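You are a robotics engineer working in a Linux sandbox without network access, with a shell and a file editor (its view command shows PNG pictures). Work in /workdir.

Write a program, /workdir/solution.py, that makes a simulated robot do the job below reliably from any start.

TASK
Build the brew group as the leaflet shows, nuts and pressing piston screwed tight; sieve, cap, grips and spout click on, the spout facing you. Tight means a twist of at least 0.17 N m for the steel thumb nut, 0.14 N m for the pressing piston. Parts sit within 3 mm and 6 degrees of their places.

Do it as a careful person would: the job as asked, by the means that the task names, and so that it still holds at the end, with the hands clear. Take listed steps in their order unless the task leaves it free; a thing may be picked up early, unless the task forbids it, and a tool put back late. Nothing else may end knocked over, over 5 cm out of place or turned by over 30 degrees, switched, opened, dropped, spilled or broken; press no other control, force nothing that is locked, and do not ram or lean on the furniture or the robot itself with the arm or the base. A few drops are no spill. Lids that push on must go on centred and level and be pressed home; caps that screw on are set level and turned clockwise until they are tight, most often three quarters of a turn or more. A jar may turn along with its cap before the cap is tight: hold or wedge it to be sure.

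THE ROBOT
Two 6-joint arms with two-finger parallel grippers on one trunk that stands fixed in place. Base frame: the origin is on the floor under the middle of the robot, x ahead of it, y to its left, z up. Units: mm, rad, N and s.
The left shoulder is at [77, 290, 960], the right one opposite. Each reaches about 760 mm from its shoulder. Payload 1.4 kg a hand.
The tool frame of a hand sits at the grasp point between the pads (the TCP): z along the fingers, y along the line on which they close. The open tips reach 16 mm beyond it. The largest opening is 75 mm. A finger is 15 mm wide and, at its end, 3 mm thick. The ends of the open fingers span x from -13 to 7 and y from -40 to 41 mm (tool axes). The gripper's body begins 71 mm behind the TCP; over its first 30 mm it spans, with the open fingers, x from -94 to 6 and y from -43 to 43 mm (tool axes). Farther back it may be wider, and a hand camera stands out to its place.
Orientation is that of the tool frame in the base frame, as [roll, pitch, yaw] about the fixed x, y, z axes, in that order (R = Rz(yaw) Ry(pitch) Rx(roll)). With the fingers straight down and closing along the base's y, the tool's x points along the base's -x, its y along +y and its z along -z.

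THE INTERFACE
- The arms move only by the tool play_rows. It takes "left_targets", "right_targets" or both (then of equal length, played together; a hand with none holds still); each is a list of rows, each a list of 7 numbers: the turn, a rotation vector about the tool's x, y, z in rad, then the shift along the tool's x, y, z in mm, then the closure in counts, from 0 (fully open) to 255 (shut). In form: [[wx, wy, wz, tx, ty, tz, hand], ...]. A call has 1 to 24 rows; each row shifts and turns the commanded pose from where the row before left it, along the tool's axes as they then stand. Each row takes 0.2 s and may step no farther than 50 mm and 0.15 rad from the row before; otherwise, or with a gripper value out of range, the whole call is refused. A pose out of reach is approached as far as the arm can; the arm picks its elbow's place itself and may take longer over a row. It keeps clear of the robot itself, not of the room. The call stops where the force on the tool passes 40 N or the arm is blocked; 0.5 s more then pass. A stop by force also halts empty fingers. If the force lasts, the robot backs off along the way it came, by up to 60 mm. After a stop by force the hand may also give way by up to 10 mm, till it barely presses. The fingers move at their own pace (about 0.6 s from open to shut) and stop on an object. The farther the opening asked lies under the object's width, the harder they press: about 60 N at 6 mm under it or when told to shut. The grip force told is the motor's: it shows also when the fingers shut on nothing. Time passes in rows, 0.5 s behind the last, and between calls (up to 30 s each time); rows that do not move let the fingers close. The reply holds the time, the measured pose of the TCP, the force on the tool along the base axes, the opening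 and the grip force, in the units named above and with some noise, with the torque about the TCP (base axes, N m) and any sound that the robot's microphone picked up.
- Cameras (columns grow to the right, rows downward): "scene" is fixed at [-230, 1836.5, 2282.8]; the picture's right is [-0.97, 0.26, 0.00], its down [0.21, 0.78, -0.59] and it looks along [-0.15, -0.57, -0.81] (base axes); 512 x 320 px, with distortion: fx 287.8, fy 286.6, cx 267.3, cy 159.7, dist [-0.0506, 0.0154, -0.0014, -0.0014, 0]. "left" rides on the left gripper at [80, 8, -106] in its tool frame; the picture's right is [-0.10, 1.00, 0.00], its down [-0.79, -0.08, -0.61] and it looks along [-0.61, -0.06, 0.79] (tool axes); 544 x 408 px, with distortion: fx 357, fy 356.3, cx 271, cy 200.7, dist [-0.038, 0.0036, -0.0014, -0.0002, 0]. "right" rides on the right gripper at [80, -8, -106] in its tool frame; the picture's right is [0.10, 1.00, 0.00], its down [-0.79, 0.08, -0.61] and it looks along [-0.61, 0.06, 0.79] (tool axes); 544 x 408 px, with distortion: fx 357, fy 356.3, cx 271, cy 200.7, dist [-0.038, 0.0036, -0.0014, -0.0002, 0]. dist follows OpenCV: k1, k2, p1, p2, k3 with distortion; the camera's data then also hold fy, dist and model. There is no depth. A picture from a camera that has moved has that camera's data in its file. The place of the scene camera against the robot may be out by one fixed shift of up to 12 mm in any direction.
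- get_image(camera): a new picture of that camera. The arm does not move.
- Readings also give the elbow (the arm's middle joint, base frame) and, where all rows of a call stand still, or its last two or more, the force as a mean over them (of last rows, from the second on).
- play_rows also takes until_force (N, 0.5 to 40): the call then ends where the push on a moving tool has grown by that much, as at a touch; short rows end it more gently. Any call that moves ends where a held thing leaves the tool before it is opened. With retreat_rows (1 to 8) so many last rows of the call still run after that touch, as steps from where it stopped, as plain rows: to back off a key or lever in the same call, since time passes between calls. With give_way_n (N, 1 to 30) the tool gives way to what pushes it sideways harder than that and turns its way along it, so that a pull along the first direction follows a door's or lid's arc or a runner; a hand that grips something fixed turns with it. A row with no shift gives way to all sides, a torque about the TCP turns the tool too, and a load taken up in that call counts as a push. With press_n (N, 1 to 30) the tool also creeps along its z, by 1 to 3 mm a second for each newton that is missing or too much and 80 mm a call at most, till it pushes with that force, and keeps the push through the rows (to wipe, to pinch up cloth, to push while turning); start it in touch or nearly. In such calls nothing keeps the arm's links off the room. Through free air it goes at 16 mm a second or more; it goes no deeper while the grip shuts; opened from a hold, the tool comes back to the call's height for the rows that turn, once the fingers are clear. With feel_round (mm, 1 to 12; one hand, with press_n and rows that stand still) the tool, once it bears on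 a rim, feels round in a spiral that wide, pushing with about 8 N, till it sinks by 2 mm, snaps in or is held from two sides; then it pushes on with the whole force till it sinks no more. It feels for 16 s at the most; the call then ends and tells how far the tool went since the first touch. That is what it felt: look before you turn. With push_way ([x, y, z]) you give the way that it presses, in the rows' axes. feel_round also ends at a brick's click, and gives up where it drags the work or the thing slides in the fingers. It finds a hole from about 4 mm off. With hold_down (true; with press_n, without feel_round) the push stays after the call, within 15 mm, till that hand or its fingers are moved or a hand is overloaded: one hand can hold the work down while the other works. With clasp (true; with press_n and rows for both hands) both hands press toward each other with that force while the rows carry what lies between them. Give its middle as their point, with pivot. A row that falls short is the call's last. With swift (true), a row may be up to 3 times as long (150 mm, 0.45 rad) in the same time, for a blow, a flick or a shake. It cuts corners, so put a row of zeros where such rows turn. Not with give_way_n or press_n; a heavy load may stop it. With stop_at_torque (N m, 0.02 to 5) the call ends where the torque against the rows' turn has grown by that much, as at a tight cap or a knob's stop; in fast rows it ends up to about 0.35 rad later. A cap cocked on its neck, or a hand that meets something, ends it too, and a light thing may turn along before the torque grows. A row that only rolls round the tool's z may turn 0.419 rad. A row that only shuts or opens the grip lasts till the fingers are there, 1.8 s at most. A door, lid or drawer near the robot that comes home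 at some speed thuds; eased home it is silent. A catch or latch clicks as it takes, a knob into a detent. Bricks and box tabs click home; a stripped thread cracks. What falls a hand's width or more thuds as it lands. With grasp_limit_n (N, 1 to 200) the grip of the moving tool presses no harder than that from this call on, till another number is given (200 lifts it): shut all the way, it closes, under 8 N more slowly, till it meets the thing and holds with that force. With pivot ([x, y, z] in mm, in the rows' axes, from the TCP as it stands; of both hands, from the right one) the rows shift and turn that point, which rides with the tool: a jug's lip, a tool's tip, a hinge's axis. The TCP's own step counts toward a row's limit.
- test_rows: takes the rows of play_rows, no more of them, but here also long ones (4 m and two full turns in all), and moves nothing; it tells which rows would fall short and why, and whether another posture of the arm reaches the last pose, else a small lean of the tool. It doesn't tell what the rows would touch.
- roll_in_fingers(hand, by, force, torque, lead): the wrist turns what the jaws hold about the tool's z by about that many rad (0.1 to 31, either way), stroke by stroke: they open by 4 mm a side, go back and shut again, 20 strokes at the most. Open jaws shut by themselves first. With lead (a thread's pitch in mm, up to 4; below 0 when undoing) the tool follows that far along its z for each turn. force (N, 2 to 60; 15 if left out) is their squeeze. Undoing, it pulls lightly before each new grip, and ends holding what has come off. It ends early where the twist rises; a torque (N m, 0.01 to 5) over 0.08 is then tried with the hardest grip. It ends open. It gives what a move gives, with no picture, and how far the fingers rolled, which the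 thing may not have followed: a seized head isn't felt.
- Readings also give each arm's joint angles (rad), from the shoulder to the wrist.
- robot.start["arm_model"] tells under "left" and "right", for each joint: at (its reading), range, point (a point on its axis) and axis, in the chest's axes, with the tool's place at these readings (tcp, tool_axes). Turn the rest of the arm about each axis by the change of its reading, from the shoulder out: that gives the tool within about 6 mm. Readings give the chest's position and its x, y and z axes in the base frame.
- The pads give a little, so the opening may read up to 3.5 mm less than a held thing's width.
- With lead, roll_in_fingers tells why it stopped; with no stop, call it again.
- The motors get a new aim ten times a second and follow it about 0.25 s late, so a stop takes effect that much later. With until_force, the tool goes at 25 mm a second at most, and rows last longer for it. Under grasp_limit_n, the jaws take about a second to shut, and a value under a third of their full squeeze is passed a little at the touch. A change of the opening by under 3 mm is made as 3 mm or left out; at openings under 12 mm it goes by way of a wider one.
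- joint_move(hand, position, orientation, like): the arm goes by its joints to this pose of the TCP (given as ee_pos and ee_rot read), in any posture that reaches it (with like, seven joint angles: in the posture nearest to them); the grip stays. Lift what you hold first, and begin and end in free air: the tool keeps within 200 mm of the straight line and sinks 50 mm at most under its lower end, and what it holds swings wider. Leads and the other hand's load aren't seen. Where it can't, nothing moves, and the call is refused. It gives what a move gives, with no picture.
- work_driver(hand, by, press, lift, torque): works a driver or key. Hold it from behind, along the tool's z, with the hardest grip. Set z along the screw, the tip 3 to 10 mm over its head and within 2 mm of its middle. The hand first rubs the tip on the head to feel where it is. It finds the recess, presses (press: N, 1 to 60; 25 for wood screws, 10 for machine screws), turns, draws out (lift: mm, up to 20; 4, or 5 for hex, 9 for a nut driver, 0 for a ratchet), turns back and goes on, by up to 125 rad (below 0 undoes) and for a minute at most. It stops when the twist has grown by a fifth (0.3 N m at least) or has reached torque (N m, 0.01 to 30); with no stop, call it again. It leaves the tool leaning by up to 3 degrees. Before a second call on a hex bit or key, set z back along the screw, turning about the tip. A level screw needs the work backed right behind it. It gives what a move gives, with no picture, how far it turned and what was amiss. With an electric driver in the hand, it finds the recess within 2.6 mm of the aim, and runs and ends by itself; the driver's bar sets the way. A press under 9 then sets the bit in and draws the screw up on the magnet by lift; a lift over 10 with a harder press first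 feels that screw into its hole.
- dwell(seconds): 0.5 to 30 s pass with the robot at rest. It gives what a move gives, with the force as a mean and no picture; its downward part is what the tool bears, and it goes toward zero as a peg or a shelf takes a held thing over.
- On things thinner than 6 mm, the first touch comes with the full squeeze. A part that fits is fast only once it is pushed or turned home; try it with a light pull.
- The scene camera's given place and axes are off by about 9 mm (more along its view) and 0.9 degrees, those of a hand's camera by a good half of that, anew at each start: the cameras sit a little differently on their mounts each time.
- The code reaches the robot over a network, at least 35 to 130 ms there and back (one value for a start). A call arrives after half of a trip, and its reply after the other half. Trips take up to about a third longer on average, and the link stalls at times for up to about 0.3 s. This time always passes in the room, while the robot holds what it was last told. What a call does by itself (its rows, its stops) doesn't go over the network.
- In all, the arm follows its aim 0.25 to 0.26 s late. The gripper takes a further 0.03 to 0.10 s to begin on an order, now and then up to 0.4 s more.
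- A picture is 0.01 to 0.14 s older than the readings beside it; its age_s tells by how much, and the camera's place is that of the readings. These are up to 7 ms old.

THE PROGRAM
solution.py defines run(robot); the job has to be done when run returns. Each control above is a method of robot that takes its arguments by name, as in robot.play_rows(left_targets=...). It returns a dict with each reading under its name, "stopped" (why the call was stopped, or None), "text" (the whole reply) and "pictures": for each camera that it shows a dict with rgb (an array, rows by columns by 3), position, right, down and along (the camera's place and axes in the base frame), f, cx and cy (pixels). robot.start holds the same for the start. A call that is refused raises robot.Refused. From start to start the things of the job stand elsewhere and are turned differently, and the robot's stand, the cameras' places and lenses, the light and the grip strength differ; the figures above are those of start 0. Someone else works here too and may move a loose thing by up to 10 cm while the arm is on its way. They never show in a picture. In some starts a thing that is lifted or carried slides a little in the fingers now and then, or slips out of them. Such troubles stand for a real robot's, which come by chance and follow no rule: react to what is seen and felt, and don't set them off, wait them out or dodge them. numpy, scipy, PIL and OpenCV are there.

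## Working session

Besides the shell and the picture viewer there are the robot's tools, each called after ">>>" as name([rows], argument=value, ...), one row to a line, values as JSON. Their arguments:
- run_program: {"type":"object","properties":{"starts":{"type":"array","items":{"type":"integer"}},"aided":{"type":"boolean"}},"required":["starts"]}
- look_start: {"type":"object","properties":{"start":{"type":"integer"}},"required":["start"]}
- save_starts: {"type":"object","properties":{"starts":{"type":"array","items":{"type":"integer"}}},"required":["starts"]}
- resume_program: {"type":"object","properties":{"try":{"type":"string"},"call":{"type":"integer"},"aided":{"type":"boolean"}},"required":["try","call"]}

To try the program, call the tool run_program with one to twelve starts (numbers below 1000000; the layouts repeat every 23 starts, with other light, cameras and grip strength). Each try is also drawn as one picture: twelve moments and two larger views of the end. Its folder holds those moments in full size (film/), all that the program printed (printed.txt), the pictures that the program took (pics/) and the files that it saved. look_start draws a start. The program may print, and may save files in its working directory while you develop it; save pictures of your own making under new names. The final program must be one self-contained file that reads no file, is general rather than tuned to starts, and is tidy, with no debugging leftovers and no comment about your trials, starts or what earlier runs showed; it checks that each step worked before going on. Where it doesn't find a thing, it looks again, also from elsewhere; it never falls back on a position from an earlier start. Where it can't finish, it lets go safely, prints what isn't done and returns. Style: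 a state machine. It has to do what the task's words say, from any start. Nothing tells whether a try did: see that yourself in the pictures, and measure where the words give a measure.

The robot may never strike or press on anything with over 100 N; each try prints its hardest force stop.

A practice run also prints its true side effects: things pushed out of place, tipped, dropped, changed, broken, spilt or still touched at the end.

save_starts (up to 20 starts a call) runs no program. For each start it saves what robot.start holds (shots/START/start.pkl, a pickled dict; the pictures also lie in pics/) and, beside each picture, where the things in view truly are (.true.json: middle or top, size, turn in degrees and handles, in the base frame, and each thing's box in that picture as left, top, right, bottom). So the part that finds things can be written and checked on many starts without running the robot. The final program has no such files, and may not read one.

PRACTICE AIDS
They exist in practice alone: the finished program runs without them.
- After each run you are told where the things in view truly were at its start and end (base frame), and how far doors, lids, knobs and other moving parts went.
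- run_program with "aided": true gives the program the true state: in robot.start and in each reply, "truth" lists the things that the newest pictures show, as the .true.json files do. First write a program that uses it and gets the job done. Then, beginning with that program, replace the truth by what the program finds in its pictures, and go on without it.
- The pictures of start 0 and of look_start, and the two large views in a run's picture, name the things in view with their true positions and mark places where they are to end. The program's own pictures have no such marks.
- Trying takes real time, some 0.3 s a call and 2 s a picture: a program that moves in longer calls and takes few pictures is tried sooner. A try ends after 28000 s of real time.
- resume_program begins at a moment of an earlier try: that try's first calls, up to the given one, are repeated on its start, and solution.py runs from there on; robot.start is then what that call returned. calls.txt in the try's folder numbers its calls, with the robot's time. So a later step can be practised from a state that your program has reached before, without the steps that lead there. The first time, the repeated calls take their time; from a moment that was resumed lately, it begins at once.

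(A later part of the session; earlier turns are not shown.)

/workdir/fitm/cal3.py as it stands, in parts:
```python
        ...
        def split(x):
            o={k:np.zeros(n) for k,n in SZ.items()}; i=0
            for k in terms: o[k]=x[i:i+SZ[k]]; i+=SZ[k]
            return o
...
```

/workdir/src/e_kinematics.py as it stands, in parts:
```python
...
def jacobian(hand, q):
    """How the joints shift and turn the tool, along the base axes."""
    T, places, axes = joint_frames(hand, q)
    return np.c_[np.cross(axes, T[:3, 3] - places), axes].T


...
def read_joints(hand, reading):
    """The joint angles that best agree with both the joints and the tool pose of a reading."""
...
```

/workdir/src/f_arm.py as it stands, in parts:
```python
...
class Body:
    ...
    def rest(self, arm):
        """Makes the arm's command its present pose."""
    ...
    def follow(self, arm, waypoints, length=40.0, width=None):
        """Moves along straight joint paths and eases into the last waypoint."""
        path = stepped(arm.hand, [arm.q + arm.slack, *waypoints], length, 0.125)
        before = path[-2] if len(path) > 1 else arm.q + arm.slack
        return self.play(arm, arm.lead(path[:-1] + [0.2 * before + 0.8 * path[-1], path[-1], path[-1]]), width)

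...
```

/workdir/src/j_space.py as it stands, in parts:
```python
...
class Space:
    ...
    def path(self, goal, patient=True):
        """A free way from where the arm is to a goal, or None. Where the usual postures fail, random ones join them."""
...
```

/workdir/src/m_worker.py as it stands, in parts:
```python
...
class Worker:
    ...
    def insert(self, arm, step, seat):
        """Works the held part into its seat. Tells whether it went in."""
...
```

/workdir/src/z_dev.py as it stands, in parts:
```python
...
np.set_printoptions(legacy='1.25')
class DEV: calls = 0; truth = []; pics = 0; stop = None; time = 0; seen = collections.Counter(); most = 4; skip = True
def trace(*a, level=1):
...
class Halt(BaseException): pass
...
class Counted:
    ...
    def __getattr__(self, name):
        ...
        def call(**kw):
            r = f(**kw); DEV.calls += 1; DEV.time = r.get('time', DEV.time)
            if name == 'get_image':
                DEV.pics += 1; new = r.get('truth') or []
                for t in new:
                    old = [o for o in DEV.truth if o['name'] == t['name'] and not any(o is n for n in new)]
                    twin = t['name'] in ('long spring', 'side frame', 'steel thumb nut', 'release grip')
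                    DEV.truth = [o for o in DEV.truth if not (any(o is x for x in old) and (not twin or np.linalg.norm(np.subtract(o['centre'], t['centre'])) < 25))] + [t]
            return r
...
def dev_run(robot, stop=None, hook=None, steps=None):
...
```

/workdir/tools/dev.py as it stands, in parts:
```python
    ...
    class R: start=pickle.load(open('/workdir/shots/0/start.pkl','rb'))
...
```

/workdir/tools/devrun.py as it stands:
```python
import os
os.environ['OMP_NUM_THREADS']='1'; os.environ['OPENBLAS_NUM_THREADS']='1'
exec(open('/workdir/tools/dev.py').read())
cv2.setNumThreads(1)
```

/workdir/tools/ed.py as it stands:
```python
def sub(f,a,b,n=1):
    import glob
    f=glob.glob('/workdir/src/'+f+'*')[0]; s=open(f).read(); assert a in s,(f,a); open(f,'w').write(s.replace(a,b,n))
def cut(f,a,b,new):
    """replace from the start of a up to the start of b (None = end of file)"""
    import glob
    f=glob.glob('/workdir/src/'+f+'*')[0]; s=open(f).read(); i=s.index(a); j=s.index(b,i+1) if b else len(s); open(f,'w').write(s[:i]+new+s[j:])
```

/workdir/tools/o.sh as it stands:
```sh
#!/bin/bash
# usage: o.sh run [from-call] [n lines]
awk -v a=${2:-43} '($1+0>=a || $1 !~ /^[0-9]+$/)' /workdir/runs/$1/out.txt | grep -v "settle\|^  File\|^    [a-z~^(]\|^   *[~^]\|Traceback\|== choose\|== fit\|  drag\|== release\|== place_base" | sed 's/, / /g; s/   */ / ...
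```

```bash
cd /workdir; ls -ld --time-style=full-iso runs/02[23]*; tools/o.sh 022_start12 0 150
```

```text
drwxr-xr-x 4 agent agent 4096 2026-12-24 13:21:44.086694287 +0000 runs/022_start12
drwxr-xr-x 4 agent agent 4096 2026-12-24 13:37:52.170729670 +0000 runs/023_start10
drwxr-xr-x 4 agent agent 4096 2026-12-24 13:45:54.702747306 +0000 runs/023_start16
drwxr-xr-x 4 agent agent 4096 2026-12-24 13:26:52.858705573 +0000 runs/023_start8
 314 == check side frame cpu 1 wall 8 pics 0 t 662
 316 misfit side frame 0.65 [-0.11 0.59 -0.88] 0.47 mine [-56.3 0.2 67.7] true [-56.1 -0.1 69.0] tilt 0 z [756.0 862.0]
 316 == fetch head plate cpu 2 wall 13 pics 2 t 662
 320 found head plate 0.63 [595.0 -293.0 759.0] yaw 89 lean 1 off [3.8 -3.4 -3.8] true yaw -90.0 tilt 0
 320 plan seat 0.2 right pick1 put0 w58+18 [0. 0. 0.]
 324 take head plate right 0.48 [4.7 7.7 -4.0]
 324 == fetch head plate cpu 7 wall 45 pics 5 t 686
 328 found head plate 0.61 [595.0 -293.0 760.0] yaw 89 lean 1 off [4.4 -3.4 -3.2] true yaw -90.0 tilt 0
 328 plan seat 0.2 right pick1 put0 w58+18 [0. 0. 0.]
 331 take head plate right 0.46 [3.6 7.7 -4.2]
 331 == fetch head plate cpu 11 wall 72 pics 8 t 703
 335 found head plate 0.61 [596.0 -293.0 760.0] yaw 90 lean 1 off [5.0 -3.2 -2.9] true yaw -90.0 tilt 0
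 335 plan seat 0.2 right pick1 put0 w58+18 [0. 0. 0.]
 338 take head plate right 0.53 [4.5 5.3 -1.8]
 344 shut 55.4 57.5 2.3 [-2.3 1.8 1.0 -0.2 -0.3 -0.1]
 350 anew head plate 0.53 [5.1 0.5 -4.4 -0.8 0.3 0.4]
 350 scores [0.62 0.79 0.44 0.26 0.57 0.7 0.54] hand [4.8 -0.2 4.5 -1.1 0.5 0.1] shift [[0.9 1.0 -0.2] [1.1 -0.1 0.4]] mine [3.5 4.6 158.2] true [4.3 4.8 160.0] tilt 1 z [892.0 908.0]
 357 peck 0.72 [0.0 0.0] [-0.6 0.1 -0.5 -1.9 1.2 -0.8]
 358 stir [0.2 0.5 -0.9 -2.1 0.5 -0.6]
 363 peck 0.52 [-0.06 -0.13] [-1.5 1.1 -1.2 -2.1 0.3 -0.6]
 364 stir [-1.8 1.6 -0.8 -2.2 0.2 -0.6]
 376 peck 0.11 [-0.2 0.59] [-0.2 0.5 -1.4 -2.1 0.2 -0.6]
 377 stir [-0.4 0.9 -0.9 -2.2 0.0 -0.6]
 382 peck 0.17 [-0.2 -1.0] [-0.4 -1.1 -1.2 -2.3 0.4 -0.5]
 383 stir [-0.4 -0.9 -0.7 -2.5 0.2 -0.6]
 390 scores [0.66 0.45 0.24 0.0 0.57 0.52 0.6] hand [-0.02 -0.02 -0.02 0.04 -0.28 0.01] shift [[0.6 0.3 -1.3] [0.0 0.0 -0.5]] mine [-1.0 3.6 151.5] true [0.2 4.0 153.0] tilt 0 z [885.0 900.0]
 394 peck 0.57 [0.0 -0.0] [-0.5 -0.9 -2.3 -2.3 -0.2 -0.8]
 395 stir [-0.9 -0.4 -1.8 -2.5 -0.4 -0.8]
 407 peck 1.4 [-0.44 0.36] [-0.3 -0.7 -2.0 -3.1 -0.7 -0.8]
 408 stir [-0.7 0.2 -1.4 -3.2 -0.8 -0.9]
 413 peck 0.64 [-0.53 -0.5] [1.3 -0.2 -8.8 -2.8 -0.9 -1.0]
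 414 slid [-0.2 1.3 -0.9 -0.3 0.1 -0.2]
 416 == check head plate cpu 19 wall 442 pics 15 t 863
 418 misfit head plate 0.58 [0.85 0.66 -0.92] 0.16 mine [0.8 0.7 127.6] true [1.1 0.9 129.0] tilt 0 z [862.0 876.0]
 418 == fetch thumb nut cpu 20 wall 445 pics 17 t 863
 422 found thumb nut 0.45 [483.0 -202.0 755.0] yaw -5 lean 0 off [2.6 -1.9 0.4] true yaw -121.0 tilt 0
 422 plan seat 0.0 right pick0 put0 w25+20 [0. 0. 0.]
 425 take thumb nut right 0.57 [-1.2 1.0 -1.3]
 431 shut 23.7 24.6 1.1 [3.8 1.7 1.7 0.6 0.5 -0.7]
 437 anew thumb nut 0.3 [-5.1 0.0 -1.7 0.2 2.5 0.0]
 437 scores [0.74 0.33 0.0 0.0 0.66 0.4 0.61 0.3] hand [-0.1 -3.8 1.8 1.1 0.3 0.0] shift [[-0.9 -0.2 -1.1] [0.0 0.5 -0.4]] mine [-45.2 1.8 153.7] true [-45.0 1.4 153.0] tilt 1 z [886.0 901.0]
 447 peck 0.99 [0.0 -0.0] [0.2 -0.4 -5.0 1.3 -1.7 -0.1]
 449 == check thumb nut cpu 24 wall 545 pics 22 t 922
 451 misfit thumb nut 0.53 [-0.4 0.8 7.2] 1.1 mine [-40.3 0.9 142.7] true [-40.0 0.1 143.0] tilt 0 z [875.0 890.0]
 451 == screw thumb nut cpu 25 wall 549 pics 24 t 922
 451 sweep 9.4 right 10 0.0
 455 stroke lag [0.5 -29.1 43.9 -36.0 -5.5 -29.6] off [-3.2 -2.6 -1.7] 22.9 0.19
 456 anew thumb nut 0.28 [-5.6 2.7 1.9 -0.8 -2.3 3.6]
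 456 misfit thumb nut 0.3 [5.8 6.8 11.4] 0.89 mine [-34.2 6.9 146.8] true [-34.7 5.8 148.0] tilt 1 z [880.0 895.0]
 458 tighten -33.1 [1.8 2.1 5.9 -1.1 -1.7 -14.3] 0.04 9.8
 459 stroke lag [-8.2 -31.8 34.2 -26.3 -22.8 -26.4] off [2.6 0.5 1.2] 7.2 0.16
 460 anew thumb nut 0.17 [-4.8 -3.5 -5.1 -12.7 5.1 0.0]
 460 misfit thumb nut 0.17 [1.0 9.7 4.6] 11.7 mine [-37.5 9.2 139.9] true [-34.7 5.8 148.0] tilt 1 z [880.0 895.0]
 461 ! right 953.9 None ['heard: thud']
 462 tighten -14.9 [1.2 -1.2 4.1 -2.2 -0.5 -32.4] 0.22 7.0
 463 tighten -12.2 [-2.3 0.3 -1.9 -1.0 -2.5 -35.1] 0.25 7.0
 464 tighten -15.9 [-3.5 0.0 -0.1 -0.2 -3.3 -31.4] 0.21 6.9
 465 tighten -18.0 [-3.4 -0.3 0.6 -0.3 -1.7 -29.3] 0.19 6.9
 466 tighten -17.0 [-2.6 -0.0 -0.0 0.0 -3.8 -30.3] 0.2 6.9
 467 tighten -17.0 [-2.7 -0.3 0.5 -1.3 -3.8 -30.3] 0.2 7.0
 468 tighten -18.0 [-2.1 0.1 -0.4 -0.6 -3.9 -29.3] 0.19 7.0
 469 tighten -23.0 [-2.2 -0.1 0.0 0.1 -3.5 -24.4] 0.14 7.0
 470 stroke lag [-7.1 -27.3 23.5 -12.2 -21.8 -33.4] off [1.6 0.5 2.2] 7.2 0.23
 471 misfit thumb nut 0.18 [0.8 10.0 4.0] 12.1 mine [-37.7 9.6 139.3] true [-34.7 5.8 148.0] tilt 1 z [880.0 895.0]
 473 tighten -19.1 [1.4 -0.4 3.2 -1.6 0.2 -28.3] 0.18 7.0
 474 tighten -13.9 [-2.3 -4.9 8.3 -5.8 -2.0 -33.5] 0.23 7.0
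 475 tighten -17.0 [-4.1 0.0 -0.7 -2.6 -1.2 -30.4] 0.2 6.9
 476 tighten -20.0 [-2.8 -6.7 12.2 -7.0 -1.4 -27.3] 0.17 6.9
 477 tighten -19.1 [-2.1 -4.8 7.1 -7.0 -3.8 -28.2] 0.18 7.0
 478 tighten -16.9 [-3.0 -2.3 2.8 -5.0 -2.9 -30.4] 0.2 7.0
 479 tighten -19.0 [-2.5 0.2 -0.2 -0.4 -2.9 -28.4] 0.18 7.0
 480 tighten -20.0 [-2.6 -0.8 1.5 -2.0 -2.9 -27.4] 0.17 7.0
 481 stroke lag [-6.7 -30.8 27.7 -16.3 -21.7 -33.4] off [1.5 0.4 2.6] 7.2 0.23
 482 anew thumb nut 0.22 [-0.1 0.9 -8.6 4.1 2.6 6.4]
 482 misfit thumb nut 0.22 [-0.4 11.2 -5.7] 9.1 mine [-39.4 10.5 129.7] true [-34.7 5.8 148.0] tilt 1 z [880.0 895.0]
 484 tighten -16.1 [1.5 1.0 -0.6 -0.7 0.0 -31.2] 0.21 7.0
 485 tighten -16.9 [-2.3 -0.2 -0.1 -0.0 -3.1 -30.5] 0.2 7.0
 486 tighten -19.9 [-4.1 0.1 -0.2 -0.3 -0.4 -27.4] 0.17 6.9
 487 tighten -17.1 [-3.8 -0.4 0.5 -0.8 -0.1 -30.2] 0.2 6.9
 488 tighten -19.0 [-2.3 0.1 0.3 0.3 -3.5 -28.3] 0.18 7.0
 489 tighten -21.0 [-2.3 -0.7 1.7 -1.9 -3.5 -26.4] 0.16 7.0
 490 tighten -23.0 [-1.9 -0.0 -0.2 -0.2 -3.7 -24.3] 0.14 7.0
 491 tighten -23.9 [-2.3 0.0 -0.3 -0.3 -3.4 -23.4] 0.13 7.0
 492 stroke lag [-7.9 -32.1 29.0 -17.9 -19.7 -33.3] off [1.7 0.4 2.8] 7.2 0.23
 493 misfit thumb nut 0.24 [-0.1 11.0 -5.8] 8.6 mine [-39.3 10.2 129.6] true [-34.7 5.8 148.0] tilt 1 z [880.0 895.0]
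 495 tighten -15.0 [2.1 -3.2 5.2 -7.3 -0.7 -32.3] 0.22 7.0
 496 tighten -20.1 [-3.1 -0.2 0.1 0.2 0.5 -27.3] 0.17 7.0
 497 tighten -16.9 [-3.0 0.0 0.3 0.4 -3.1 -30.4] 0.2 6.9
 498 tighten -19.0 [-2.5 0.0 -0.2 -0.3 -3.3 -28.4] 0.18 6.9
 499 tighten -18.0 [-2.6 -0.1 0.4 -1.5 -3.3 -29.3] 0.19 7.0
 500 tighten -17.0 [-2.9 -0.6 1.1 -0.6 -3.4 -30.4] 0.2 7.0
 501 tighten -18.9 [-2.8 -0.0 -0.1 -0.1 -3.0 -28.4] 0.18 7.0
 502 tighten -20.2 [-2.0 -0.7 0.1 -0.4 -3.8 -27.2] 0.17 7.0
 503 stroke lag [-6.8 -27.7 22.0 -10.5 -19.6 -29.3] off [1.2 0.5 2.9] 7.2 0.19
 504 misfit thumb nut 0.21 [-0.2 11.8 -6.7] 8.2 mine [-39.4 11.1 128.7] true [-34.7 5.8 148.0] tilt 1 z [880.0 895.0]
 506 tighten -15.0 [0.9 -0.1 0.5 0.6 1.5 -32.4] 0.22 7.0
 507 tighten -16.0 [-2.8 0.2 -0.5 -0.0 -1.8 -31.3] 0.21 7.0
 508 tighten -18.1 [-3.5 -0.6 0.8 -1.4 -1.1 -29.2] 0.19 7.0
 509 tighten -21.9 [-3.2 0.8 -0.1 -0.6 -1.6 -25.4] 0.15 7.0
 510 tighten -20.9 [-3.7 -0.6 1.1 -0.7 -1.4 -26.4] 0.16 7.0
 511 tighten -18.1 [-3.5 -0.2 0.3 -1.6 -1.1 -29.2] 0.19 7.0
 512 tighten -19.0 [-2.3 0.6 -1.4 0.2 -3.6 -28.3] 0.18 7.0
 513 tighten -24.0 [-1.9 -0.6 1.0 -0.8 -3.7 -23.3] 0.13 7.2
 514 stroke lag [-7.0 -35.1 33.9 -21.5 -19.7 -24.4] off [1.2 0.8 2.9] 7.4 0.14
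 515 misfit thumb nut 0.22 [-0.3 11.4 -6.5] 9.1 mine [-39.4 10.7 128.9] true [-34.7 5.8 148.0] tilt 1 z [880.0 895.0]
 517 tighten -17.0 [1.9 1.2 -0.6 -0.2 1.4 -30.3] 0.2 7.0
 518 tighten -14.0 [-2.4 -0.2 -0.1 -0.9 -3.4 -33.4] 0.23 7.0
 519 tighten -18.0 [-3.4 -0.0 0.0 0.0 -1.4 -29.4] 0.19 6.9
 520 tighten -23.0 [-2.5 0.3 0.1 -0.0 -3.4 -24.4] 0.14 6.9
 521 tighten -20.0 [-2.5 0.2 -0.3 -0.5 -3.4 -27.4] 0.17 7.0
 522 tighten -21.1 [-2.1 -0.2 0.3 -1.5 -3.6 -26.3] 0.16 7.0
 523 tighten -23.0 [-2.3 -0.7 0.5 -0.3 -3.3 -24.4] 0.14 7.0
 524 tighten -21.0 [-2.5 -0.6 1.1 -0.6 -3.3 -26.4] 0.16 7.0
 525 stroke lag [-7.6 -32.6 30.4 -19.2 -22.0 -31.4] off [1.9 0.6 2.6] 7.2 0.21
 526 misfit thumb nut 0.24 [-0.6 11.2 -6.2] 10.0 mine [-39.6 10.4 129.1] true [-34.7 5.8 148.0] tilt 1 z [880.0 895.0]
 528 tighten -19.9 [1.0 1.5 0.2 0.5 1.7 -27.4] 0.17 7.0
 529 tighten -19.1 [-3.2 -3.3 5.3 -6.4 0.1 -28.2] 0.18 6.9
 530 tighten -18.9 [-3.2 -1.0 1.2 -0.4 -1.4 -28.4] 0.18 6.9
 531 tighten -23.1 [-1.7 0.0 -0.3 -0.3 -3.9 -24.2] 0.14 7.0
 532 tighten -21.0 [-2.2 -0.6 -0.0 -0.6 -3.3 -26.4] 0.16 7.0
 533 tighten -26.0 [-1.7 0.0 -0.1 0.8 -3.5 -21.3] 0.11 7.0
 534 tighten -24.0 [-2.4 -0.0 0.3 -0.6 -3.4 -23.3] 0.13 7.0
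 535 tighten -21.0 [-2.0 0.3 -0.4 -0.7 -3.6 -26.3] 0.16 7.0
 536 stroke lag [-7.2 -32.6 32.0 -19.6 -19.8 -29.5] off [1.3 0.7 2.3] 7.2 0.19
 537 misfit thumb nut 0.21 [-0.4 12.1 -6.8] 10.1 mine [-39.4 11.2 128.5] true [-34.7 5.8 148.0] tilt 1 z [880.0 895.0]
 539 tighten -19.1 [1.6 0.6 -0.2 -0.7 1.2 -28.3] 0.18 7.0
 540 tighten -19.1 [-3.2 1.3 -2.0 0.5 0.3 -28.3] 0.18 7.0
 541 tighten -18.9 [-2.7 -1.1 1.8 -0.9 -3.2 -28.5] 0.18 6.9
 542 tighten -20.0 [-2.4 -0.5 0.5 -1.1 -3.4 -27.3] 0.17 7.0
 543 tighten -22.1 [-1.6 -0.2 -0.1 0.1 -3.8 -25.2] 0.15 7.0
 544 tighten -22.9 [-2.4 -0.1 -0.3 -0.2 -2.9 -24.5] 0.14 7.0
 545 tighten -28.1 [-1.7 0.3 -0.1 -0.3 -3.8 -19.3] 0.09 7.0
 546 tighten -28.0 [-2.0 -0.1 0.3 -1.7 -3.2 -19.4] 0.09 7.0
 547 stroke lag [-7.4 -34.7 34.3 -21.2 -17.9 -29.4] off [1.0 0.7 2.7] 7.2 0.19
 548 misfit thumb nut 0.22 [-0.6 11.9 -6.8] 10.1 mine [-39.6 11.0 128.5] true [-34.7 5.8 148.0] tilt 1 z [880.0 895.0]
 550 tighten -22.9 [1.2 1.7 0.2 0.4 2.6 -24.4] 0.14 7.0
 551 tighten -22.1 [-1.4 -0.2 -0.0 -1.9 -1.1 -25.2] 0.15 6.9
 552 tighten -25.0 [-1.8 -0.0 -0.1 -0.1 -3.8 -22.3] 0.12 6.9
 553 tighten -25.9 [-1.9 -0.0 -0.0 -0.0 -3.4 -21.4] 0.11 7.0
 554 tighten -26.0 [-2.0 0.2 -0.1 -0.3 -3.8 -21.3] 0.11 7.0
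 555 tighten -28.1 [-1.2 -0.2 0.1 -0.8 -3.9 -19.3] 0.09 7.0
 556 tighten -27.9 [-1.9 -0.1 -0.3 -0.3 -3.4 -19.4] 0.09 7.0
 557 tighten -31.0 [-1.9 -0.3 0.9 -1.9 -1.7 -16.3] 0.06 7.0
 558 stroke lag [-7.0 -34.3 32.9 -18.8 -19.7 -33.3] off [1.0 0.8 2.8] 7.2 0.23
 559 misfit thumb nut 0.22 [-0.7 11.8 -6.8] 10.4 mine [-39.6 11.0 128.5] true [-34.7 5.8 148.0] tilt 1 z [880.0 895.0]
 561 tighten -18.9 [1.1 0.6 1.2 0.1 -0.1 -28.4] 0.18 7.0
 562 tighten -25.0 [-2.8 0.7 -2.1 -0.7 2.5 -22.3] 0.12 6.9
 563 tighten -23.9 [-2.5 -0.8 2.0 -1.5 -2.0 -23.4] 0.13 6.9
 564 tighten -24.1 [-1.6 0.5 -1.7 0.0 -3.8 -23.2] 0.13 7.0
 565 tighten -27.9 [-2.1 0.3 0.1 -0.1 -3.1 -19.4] 0.09 7.0
```

```bash
cd /workdir && tools/o.sh 023_start16 43 150 | grep -v "found base" ; echo; tail -12 runs/023_start8/out.txt | cut -c1-200; echo; tools/o.sh 023_start10 43 150 | grep -v "found base"
```

```text
 46 found plunger 0.74 [396.0 -145.0 763.0] yaw -11 lean 0 off [2.0 -1.0 -0.2] true yaw 57.0 tilt 0
 48 take plunger right 0.58 [-1.9 -0.3 0.5]
 51 shut 10.1 11.8 0.67 [-0.12 -0.31 0.72 -0.02 0.03 -0.19]
 56 == clear_way ejector piston cpu 40 wall 238 pics 21 t 127
 66 == fetch ejector piston cpu 42 wall 271 pics 23 t 148
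 72 found ejector piston 0.53 [369.0 188.0 770.0] yaw -3 lean 0 off [2.9 -1.1 0.5] true yaw -61.0 tilt 0
 72 plan seat 1.4 left pick20 put20 w30+20 [0. 0. 0.]
 74 take ejector piston left 0.65 [0.17 0.47 0.37]
 77 shut 28.3 29.5 0.21 [-0.12 -0.11 -0.33 -0.13 0.02 -0.19]
 83 scores [0.63 0.39] hand [0.9 -8.3 1.8 -7.9 -1.3 -0.0] shift [[-0.9 -0.0 -1.1] [0.6 -0.3 0.8]] mine [3.4 -4.1 66.5] true [3.7 -3.4 67.0] tilt 8 z [781.0 833.0]
 86 scores [0.63 0.44] hand [0.3 -0.65 0.1 -0.75 -0.44 -0.02] shift [[-0.8 0.3 -1.5] [0.8 -0.6 0.4]] mine [4.5 2.2 74.3] true [4.3 2.6 75.0] tilt 2 z [792.0 838.0]
 96 peck 0.66 [-0.0 -0.0] [-0.96 0.78 0.29 -0.27 0.45 0.12]
 97 stir [-0.63 0.49 0.74 -0.26 0.47 0.12]
 103 peck 0.07 [-0.11 -0.25] [-1.4 1.5 0.2 0.4 0.5 0.1]
 104 stir [0.9 0.5 2.4 0.1 0.2 0.1]
 113 peck 0.82 [0.05 -0.27] [1.2 0.7 -4.4 0.3 0.3 0.2]
 114 slid [0.17 0.24 -0.61 -0.03 -0.07 0.01]
 116 == check ejector piston cpu 51 wall 464 pics 30 t 238
 118 misfit ejector piston 0.48 [-0.14 0.37 -0.93] 0.47 mine [-0.2 0.3 37.3] true [0.1 1.0 38.0] tilt 0 z [756.0 801.0]
 118 == fetch locking pin cpu 52 wall 468 pics 32 t 238
 122 found locking pin 0.72 [401.0 236.0 755.0] yaw -88 lean 90 off [3.7 0.8 -0.1] true yaw -88.0 tilt 0
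 122 plan seat 1.1 left pick42 put48 w14+20 [0. 0. 0.]
 125 take locking pin left 0.79 [1.4 -1.0 1.9]
 129 shut 12.2 13.9 0.15 [1.7 -0.7 0.0 0.2 0.4 0.1]
 135 scores [0.55 0.36 0.54] hand [-0.8 -0.7 -2.0 -0.0 0.8 0.0] shift [[-0.9 1.1 -2.0] [0.4 -0.9 -1.8]] mine [6.6 -48.3 26.9] true [7.0 -48.0 28.0] tilt 2 z [761.0 775.0]
 146 peck 7.8 [0.0 0.0] [-16.7 -10.9 -6.7 -2.7 -0.1 4.4]
 158 peck 10.0 [-0.18 0.23] [-18.2 -10.8 -5.2 -2.6 0.2 4.3]
 170 peck 11.2 [-0.72 -0.32] [-18.7 -10.8 -4.6 -2.5 0.1 4.4]
 182 peck 8.1 [-0.08 0.6] [-7.8 -4.4 -0.6 -1.1 -0.1 2.2]
 183 stir [-11.0 -11.6 -9.0 -2.8 -0.8 3.3]
 189 scores [0.58 0.3 0.58] hand [-0.03 -0.6 -0.12 -0.57 0.03 0.0] shift [[-0.9 0.6 -1.6] [1.2 -1.0 -1.8]] mine [4.9 -51.8 25.0] true [4.6 -51.8 26.0] tilt 1 z [759.0 773.0]
 200 peck 8.1 [0.0 0.0] [-8.4 -5.0 -1.0 -1.0 -0.2 2.4]
 201 stir [-10.4 -11.9 -9.9 -2.6 -0.9 3.5]
 213 peck 5.7 [-0.03 0.09] [-12.5 -7.7 -4.7 -1.9 -0.3 3.6]
 225 peck 8.7 [-0.16 0.53] [-8.7 -4.3 -0.9 -1.2 -0.2 2.4]
 226 stir [-11.0 -12.6 -11.3 -2.8 -1.0 3.5]
 238 peck 4.2 [-0.2 -1.1] [-4.9 0.8 -1.7 -1.2 -0.5 1.3]
 239 stir [-4.6 1.0 -1.7 -1.1 -0.5 1.3]
Trouble: the locking pin does not go in.
 241 == recover locking pin cpu 57 wall 761 pics 39 t 392
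 246 SKIP locking pin
 246 == clear_way piston ring cpu 57 wall 777 pics 39 t 402
 251 found locking pin 0.7 [349.0 -16.0 747.0] yaw -137 lean 90 off [1.7 0.0 -0.1] true yaw -138.0 tilt 6
 255 take locking pin left 0.77 [0.67 -0.47 0.31]
 259 shut 12.2 13.9 1.2 [0.27 -0.8 0.91 -0.28 0.34 0.02]
 264 == clear_way piston ring cpu 65 wall 861 pics 42 t 452
 304 == fetch piston ring cpu 74 wall 1024 pics 47 t 566
 304 plan seat 1.4 left pick20 put20 w41+20 [0. 0. 0.]
 306 take piston ring left 0.26 [-1.8 0.4 0.9]
 309 shut 40.2 41 0.8 [0.7 -0.2 -1.3 -0.0 0.1 0.2]
 310 ! left 581.1 stopped in row 6 (left hand): the held thing left the tool; the commanded pose is now the measured one ['stopped in row 6 (left hand): the held thing left the tool; the commanded pos
Trouble: the piston ring slipped from the fingers.
 312 == recover piston ring cpu 77 wall 1056 pics 48 t 587
 355 found cylinder 0.6 [487.0 204.0 770.0] yaw 92 lean 0 off [1.0 0.2 -0.0] true yaw -87.0 tilt 0
 355 found sieve 0.49 [425.0 384.0 751.0] yaw -3 lean 0 off [0.6 1.5 0.4] true yaw -57.0 tilt 180
 355 found piston ring 0.61 [384.0 302.0 758.0] yaw 2 lean 1 off [-1.8 1.0 0.0] true yaw -88.0 tilt 5
 355 == fetch piston ring cpu 84 wall 1169 pics 67 t 661
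 355 plan seat 1.4 left pick19 put20 w41+20 [0. 0. 0.]
 357 take piston ring left 0.15 [-0.4 1.5 1.6]
 357 == fetch piston ring cpu 85 wall 1180 pics 68 t 671
 361 found piston ring 0.6 [389.0 302.0 759.0] yaw 5 lean 0 off [3.2 1.0 0.7] true yaw -88.0 tilt 5
 361 plan seat 1.3 left pick20 put20 w41+20 [0. 0. 0.]
 363 take piston ring left 0.36 [-2.6 -0.5 1.5]
 366 shut 40.2 41 1.1 [-2.5 -0.7 -0.8 0.1 -0.1 0.4]
 367 ! left 693.2 stopped in row 6 (left hand): the held thing left the tool; the commanded pose is now the measured one ['stopped in row 6 (left hand): the held thing left the tool; the commanded pos
Trouble: the piston ring slipped from the fingers.
 369 == recover piston ring cpu 88 wall 1217 pics 71 t 699
 411 found cylinder 0.57 [490.0 205.0 770.0] yaw 92 lean 0 off [1.0 0.1 0.1] true yaw -88.0 tilt 0
 411 found sieve 0.55 [420.0 387.0 751.0] yaw -15 lean 0 off [-0.1 1.5 0.4] true yaw -58.0 tilt 180
 411 found piston ring 0.73 [421.0 290.0 751.0] yaw -7 lean 0 off [1.3 0.5 0.0] true yaw -134.0 tilt 180

    try: (hook or Job.run)(job)
         ~~~~~~~~~~~~~~~~~^^^^^
  File "/workdir/src/n_job.py", line 17, in run
    self.state = getattr(self, self.state)()
                 ~~~~~~~~~~~~~~~~~~~~~~~~~^^
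  File "/workdir/src/n_job.py", line 56, in clear_way
    if worker.take(thing, move):
       ~~~~~~~~~~~^^^^^^^^^^^^^
  File "/workdir/src/m_worker.py", line 259, in take
    arm, body = move.arm, self.body
                ^^^^^^^^
AttributeError: 'NoneType' object has no attribute 'arm'

 46 found locking pin 0.7 [661.0 147.0 747.0] yaw -77 lean 90 off [1.0 1.1 -0.2] true yaw -77.0 tilt 0
 49 take locking pin left 0.73 [-1.4 0.9 1.7]
 53 shut 12.3 13.9 1.4 [-1.0 -1.5 0.1 0.2 -0.4 -0.1]
 58 == clear_way ejector piston cpu 46 wall 254 pics 21 t 137
 90 == fetch ejector piston cpu 51 wall 394 pics 25 t 224
 95 found ejector piston 0.65 [393.0 219.0 773.0] yaw -3 lean 1 off [1.9 1.1 2.6] true yaw -112.0 tilt 0
 95 plan seat 1.4 left pick21 put20 w30+20 [0. 0. 0.]
 97 take ejector piston left 0.77 [-1.8 0.4 2.2]
 101 shut 28.2 29.5 1.1 [1.3 -0.1 0.0 -0.5 0.2 0.1]
 107 scores [0.67 0.39] hand [0.2 -0.8 -0.5 1.4 -0.3 0.0] shift [[-0.43 -0.14 -0.92] [0.04 -0.29 -0.21]] mine [0.2 -2.8 64.7] true [0.4 -3.0 65.0] tilt 1 z [782.0 829.0]
 112 peck 0.42 [0.0 -0.0] [0.6 0.2 0.0 1.5 -0.3 -0.1]
 113 stir [0.0 3.1 -12.6 2.3 0.2 -0.1]
 114 slid [-0.17 -0.19 0.91 0.48 -0.41 -0.69]
 116 == check ejector piston cpu 55 wall 495 pics 30 t 278
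 118 misfit ejector piston 0.6 [-0.81 0.73 -0.51] 1.7 mine [-0.2 0.6 37.7] true [0.0 0.0 38.0] tilt 0 z [756.0 801.0]
 118 == fetch locking pin cpu 55 wall 497 pics 32 t 278
 123 found locking pin 0.7 [440.0 458.0 747.0] yaw -59 lean 90 off [2.2 2.3 0.0] true yaw -58.0 tilt 0
 123 plan seat 1.0 left pick42 put48 w14+20 [0. 0. 0.]
 126 take locking pin left 0.64 [7.0 2.6 0.4]
 132 shut 12.3 13.9 2.0 [2.9 -0.3 1.7 0.1 0.4 -0.1]
 138 scores [0.62 0.39 0.44] hand [-0.3 -6.0 4.1 -1.0 0.3 0.3] shift [[-0.8 0.3 -3.3] [0.2 0.2 -1.4]] mine [6.5 -54.8 29.8] true [5.8 -55.7 31.0] tilt 2 z [764.0 779.0]
 145 peck 0.51 [0.0 0.0] [-0.8 -1.3 -1.4 -1.7 -0.6 0.5]
 146 stir [0.5 -1.2 -2.4 -1.8 -0.8 0.7]
 152 peck 0.25 [-0.43 0.64] [-3.2 -0.9 -1.5 -1.6 -0.2 1.6]
 153 stir [-3.2 -0.8 -1.6 -1.7 -0.2 1.6]
 157 peck 0.53 [0.39 -0.48] [-0.8 -2.0 -2.2 -1.8 -0.6 1.3]
 158 stir [-1.7 -2.0 -1.6 -1.8 -0.4 1.3]
 167 peck 0.47 [-0.2 0.08] [-2.4 -1.0 -2.1 -1.8 -0.3 1.7]
 168 stir [-3.1 -1.0 -1.8 -1.9 -0.3 1.8]
 174 scores [0.65 0.48 0.4] hand [0.0 -0.3 1.3 0.2 -0.1 0.0] shift [[-0.2 0.1 -3.5] [0.1 -0.0 -0.1]] mine [5.4 -51.7 24.5] true [5.3 -51.7 26.0] tilt 1 z [759.0 773.0]
 185 peck 1.4 [0.0 0.0] [0.3 1.2 -0.1 -1.5 -0.6 0.3]
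 186 stir [1.7 1.5 -0.9 -1.5 -0.8 0.4]
 198 peck 1.0 [0.29 -0.11] [-0.3 -0.5 -1.7 -1.5 -0.5 1.1]
 199 stir [-0.7 -0.4 -1.5 -1.5 -0.4 1.3]
 204 peck 0.32 [-0.16 0.06] [-1.5 -0.6 -1.2 -1.5 -0.4 1.3]
 205 stir [-1.5 -0.6 -1.2 -1.6 -0.3 1.4]
 217 peck 1.6 [-0.09 0.25] [-3.4 -1.7 -1.4 -1.6 -0.3 2.1]
 218 stir [-3.9 -1.7 -1.1 -1.7 -0.3 2.1]
Trouble: the locking pin does not go in.
 220 == recover locking pin cpu 60 wall 835 pics 39 t 460
 222 ! left 462.8 None ['left hand out of reach approached as far as the arm can: row 6 (row 6: the arm would meet the other arm; short by 11.0 mm and 0.105 rad)']
Trouble: the left arm was held up.
 223 == recover locking pin cpu 60 wall 843 pics 39 t 464
 225 ! left 465.7 None ['left hand out of reach approached as far as the arm can: row 1 (row 1: the arm would meet the other arm; short by 4.0 mm and 0.017 rad)']
Trouble: the left arm was held up.
 226 == recover locking pin cpu 61 wall 851 pics 39 t 466
```

```bash
cd /workdir && cat fitm/tr.py; python3 fitm/tr.py 023_start16 84 114 | cut -c1-190; grep settle runs/023_start16/out.txt | sed -n '1,34p' | cut -c1-90 | sed 's/, / /g; s/  */ /g' | paste - - 
```

```text
exec(open('/workdir/tools/dev.py').read())
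st=pickle.load(open('/workdir/shots/0/start.pkl','rb')); A={h:Arm(h,st) for h in HANDS}
run,lo,hi=sys.argv[1],int(sys.argv[2]),int(sys.argv[3]); f=lambda v:' '.join('%4d'%round(x) for x in v)
for r in motion(run):
    n,h,q0,a0,aims,q1,held,stack=r[:8]
    if lo<=n<=hi and len(aims): print(n,stack[-2][:6],len(aims),'moved',f((q1-q0)*1e3),'| lag',f((aims[-1]-q1)*1e3),'| felt',f(-jacobian(h,q1).T@np.r_[r[8],np.array(r[9])*1e3]/STIFFNESS*1e3))
    if n==lo: d,fr=A[h].resistance(q1); print('q',q1,'droop',f(d*1e3),'fr',f(fr*1e3))
84 follow 4 moved  -26  194 -415  293   86   12 | lag   -4   22    5    9   14    8 | felt   -1   -1   -5  -46    0   -2
q [-0.64  1.16  0.56  1.31 -0.19 -0.82] droop    0    5    2    0    0    0 fr    5   25   14   10   10   11
87 correc 1 moved    1   79 -126   80   10   -1 | lag   -1   16   -4   10   11    1 | felt    3   -9   -9  -61   10   -7
88 settle 4 moved    0   -3  -10    8   -3    1 | lag    0   -2    8  -15  -10   -1 | felt    0    4    5   42   -4    8
89 settle 4 moved    2   15  -24   22    0    0 | lag   -2  -20   26  -31  -12    0 | felt    0   -7   -6  -35   -4   -2
90 settle 4 moved    1   27  -71   21   -9    0 | lag   -1  -32   97  -41   -9    0 | felt    5    4   -2  -58   13  -10
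91 settle 4 moved    1  -12   68   -9    0   -1 | lag   -1    6   29   11  -11    1 | felt   -6   22   11   -4  -14   -1
92 correc 1 moved   -5  -15    5  -16   10    0 | lag   -7  -47   59  -33    8    0 | felt    0   -6    3   85    0   10
93 settle 4 moved    2  -22   65  -25   -1    1 | lag   -2   17  -41    6  -11   -1 | felt   -3   -4   -5  -36   -6   -7
94 correc 1 moved    2    9  -18    8    0    0 | lag   -2    9  -21   -8    0    0 | felt   -5   -5   -5  -38  -20   -5
95 settle 4 moved    1   -8   15  -23  -11    0 | lag   -1    3  -17   -7   -9    0 | felt   -2  -10   -6  -11  -10    3
96 advanc 5 moved    0  -15   37  -19    2   -1 | lag    0   51  -39   19   -2    1 | felt   -5   19   10    0  -16    2
97 push 22 moved    1   10  -21   12    0    0 | lag   -1   10   19  -12    0    0 | felt   -7   16    7  -13  -18    0
98 advanc 5 moved   -1   14  -51   19    0    1 | lag    1  -55   49  -19    0   -1 | felt    1   -7    0   41    5    2
99 settle 4 moved   -1   14  -54   21    2    0 | lag    1  -20   52  -29  -12    0 | felt    2    2    5   50    5    5
100 settle 4 moved   -1  -25   72    1    5    0 | lag    1   20  -20    5  -12    0 | felt   -2    6    6   36   -7    6
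101 correc 1 moved    0    3   -4  -20    2    0 | lag    0   20  -16   -7   10    0 | felt    0   -1    0   12    2    1
102 settle 4 moved    0    5   -3   -2   -2    0 | lag    0  -10    1  -16  -11    0 | felt   -1    1    1    2   -8    2
103 advanc 5 moved    0    9    0    7    2    0 | lag    0   35   -2   -8   -2    0 | felt   -6   21   11   -2  -17    1
104 push 22 moved    2   13  -35   15    0    0 | lag   -2    7   33  -15    0    0 | felt   -4    4    1  -11  -14   -3
105 advanc 5 moved    1    9  -26   22    0    0 | lag   -1  -47   48  -23    0    0 | felt    1  -12   -4   19    5   -1
106 settle 4 moved    1   -3   20    6   -2    0 | lag   -1   -2   28  -29  -16    0 | felt    0    5    0  -30   -5   -3
107 correc 1 moved   -4  -19   34  -25    3    0 | lag   -7  -39   20  -31    8    0 | felt   -3   -3    0   18   -7    3
108 correc 1 moved    3  -37   50  -40   -1    0 | lag   -3   -9  -30    9    1    0 | felt   -4   -1    5   69  -10   10
109 settle 4 moved    1   18  -49   11  -13    0 | lag   -1  -24   47  -38   -7    0 | felt    1   -1   -2  -11   -3   -1
110 settle 4 moved    0   -7   26   -2    0    0 | lag    0    2  -28   -5   -8    0 | felt   -2   -5   -4  -21   -9    0
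111 settle 4 moved    0    2  -11    3    2    0 | lag    0   -8    9  -25  -10    0 | felt    0   -1   -2  -19   -7    1
112 settle 4 moved   -1    5  -10    4    4    0 | lag    1  -10    8  -23  -13    0 | felt   -4   -7   -6  -36  -15   -2
113 advanc 5 moved   -1   31   -4   -6    7    0 | lag    1   21    2    6   -7    0 | felt   -3    4    5   33   -9    4
114 follow 6 moved   -3  -59  192 -145    3    0 | lag   -5  -26   13  -14    9   -1 | felt    1    7   12   96    7   10
 86 settle 2.5 12.1 [3 4] [4.8 9.5] [0.0 0.0]	 87 settle 0.7 4.5 [3 4] [1.3 -2.6] [0.0 0.0]
 88 settle 0.77 8.6 [3 4] [-1.1 -3.1] [-0.33 -0.94]	 89 settle 3.0 7.3 [3 4] [-8.6 -7.4] [-2.9 -3.2]
 90 settle 3.0 11.7 [3 4] [10.1 0.3] [0.1 -3.1]	 91 settle 5.4 0.74 [3 4] [-17.9 -2.0] [-5.2 -3.7]
 92 settle 1.7 5.7 [3 4] [-5.4 2.1] [-5.2 -3.7]	 93 settle 5.5 0.81 [3 4] [-18.3 -3.3] [-6.0 -4.6]
 94 settle 5.0 0.65 [3 4] [-15.9 -6.7] [-6.0 -4.6]	 98 settle 2.1 5.6 [3 4] [6.8 2.3] [-6.0 -4.3]
 99 settle 4.8 11.9 [3 4] [16.2 3.7] [-1.1 -3.2]	 100 settle 7.8 6.3 [3 4] [-26.2 0.2] [-6.0 -3.1]
 101 settle 1.3 6.4 [3 4] [-4.3 0.5] [-6.0 -3.1]	 105 settle 3.3 3.5 [3 4] [-9.9 -6.6] [-6.0 -3.2]
 106 settle 8.1 0.3 [3 4] [-26.6 -6.2] [-6.0 -5.1]	 107 settle 6.5 1.3 [3 4] [-21.7 0.4] [-6.0 -5.1]
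 108 settle 3.8 7.2 [3 4] [-12.3 -4.3] [-6.0 -5.1]	 109 settle 1.8 10.2 [3 4] [5.3 4.2] [-4.4 -3.8]
 110 settle 2.4 7.4 [3 4] [-7.7 3.4] [-6.0 -2.8]	 111 settle 1.2 9.0 [3 4] [-4.1 1.3] [-6.0 -2.4]
 127 settle 0.1 1.2 [3 4] [-0.63 0.41] [-6.0 -2.6]	 135 settle 10.3 5.1 [1 4] [12.4 26.5] [0.0 -2.6]
 136 settle 10.2 4.8 [1 4] [9.2 27.6] [0.0 -2.6]	 137 settle 6.6 5.1 [1 4] [9.3 16.3] [0.0 -2.6]
 138 settle 7.1 5.3 [1 4] [10.1 17.5] [0.0 -2.6]	 139 settle 7.5 4.8 [1 4] [10.4 18.6] [0.0 -2.6]
 140 settle 7.7 4.4 [1 4] [10.8 18.9] [0.0 -2.6]	 141 settle 10.0 5.2 [1 4] [12.5 25.3] [0.0 -2.6]
 142 settle 9.1 4.9 [1 4] [12.0 22.9] [0.0 -2.6]	 143 settle 9.1 4.9 [1 4] [12.0 22.7] [0.0 -2.6]
 144 settle 8.7 4.7 [1 4] [11.7 21.8] [0.0 -2.6]	 147 settle 6.7 5.4 [1 4] [10.6 15.8] [0.0 -2.6]
 148 settle 12.8 7.6 [1 4] [15.3 33.0] [0.0 -2.6]	 149 settle 14.3 6.8 [1 4] [16.0 37.5] [0.0 -2.6]
```

```bash
cd /workdir
python3 - <<'EOF'
import sys; sys.path.insert(0,'/workdir/tools')
from ed import *
sub('z_',"            r = f(**kw); DEV.calls += 1","            if time.time() - DEV.t0 > DEV.limit: raise Halt()\n            r = f(**kw); DEV.calls += 1")
sub('z_',"class DEV: ","class DEV: limit = 1500; ")
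EOF
cat > solution.py <<'EOF'
exec(open('/workdir/tools/devrun.py').read())
def hook(job):
    st=int(os.getcwd().split('start')[-1]); b=job.worker.body; arm=b.arms['right']; b.rest(arm)
    q=np.array([0.0,0.62,0.56,1.2,0,0]); b.follow(arm,[q]); R=b.robot
    def test(name,rows,n=8,**kw):
        out=[]
        for k in range(n):
            try: r=R.play_rows(right_targets=[[*(np.array(x,float)*(-1)**k).tolist(),0] for x in rows],**kw)
            except R.Refused as e: print(name,'refused',e); return
            q1=read_joints('right',r); felt=-jacobian('right',q1).T@np.r_[r['right_contact_force'],np.array(r['right_ft_torque'])*1e3]/STIFFNESS
            out.append(((q1-q)*1e3,felt*1e3,r['time']))
        print(name,'t %.1f'%((out[-1][2]-out[0][2])/(n-1)),'elbow',[round(o[0][2]) for o in out],'felt',[round(o[1][2]) for o in out],'wrist',[round(o[0][3]) for o in out],r['stopped'],flush=True)
    z=[0]*6; y=lambda a:[0,0,0,0,a,0]
    if st==1:
        test('zero',[z],3); test('1e-7',[y(1e-7)],6); test('1e-4',[y(1e-4)],6); test('.01',[y(.01)],6); test('.1',[y(.1)]); test('.4',[y(.4)]); test('1',[y(1)]); test('5',[y(5)]); test('20',[y(20)])
    if st==2:
        test('roll1e-4',[[0,0,1e-4,0,0,0]],6); test('roll.002',[[0,0,.002,0,0,0]]); test('lean.002',[[.002,0,0,0,0,0]]); test('lean.02',[[.02,0,0,0,0,0]]); test('5,0',[y(5),z]); test('5,-5',[y(5),y(-5)]);test('5,.01',[y(5),y(.01)])
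    if st==3:
        test('swift',[y(5)],swift=True); test('until',[y(5)],until_force=40); test('pivot',[y(5)],pivot=[0,0,10]); test('torque',[[0,0,.02,0,5,0]],stop_at_torque=5); test('give',[y(5)],12,give_way_n=30); test('after',[y(5)],4)
    if st==4:
        test('10x.5',[y(.5)]*10); test('10x.05',[y(.05)]*10); test('press',[z],4,press_n=1,push_way=[0,1,0])
def run(robot): DEV.limit=240; dev_run(robot, hook=hook)
EOF
```

```text
(no output)
```

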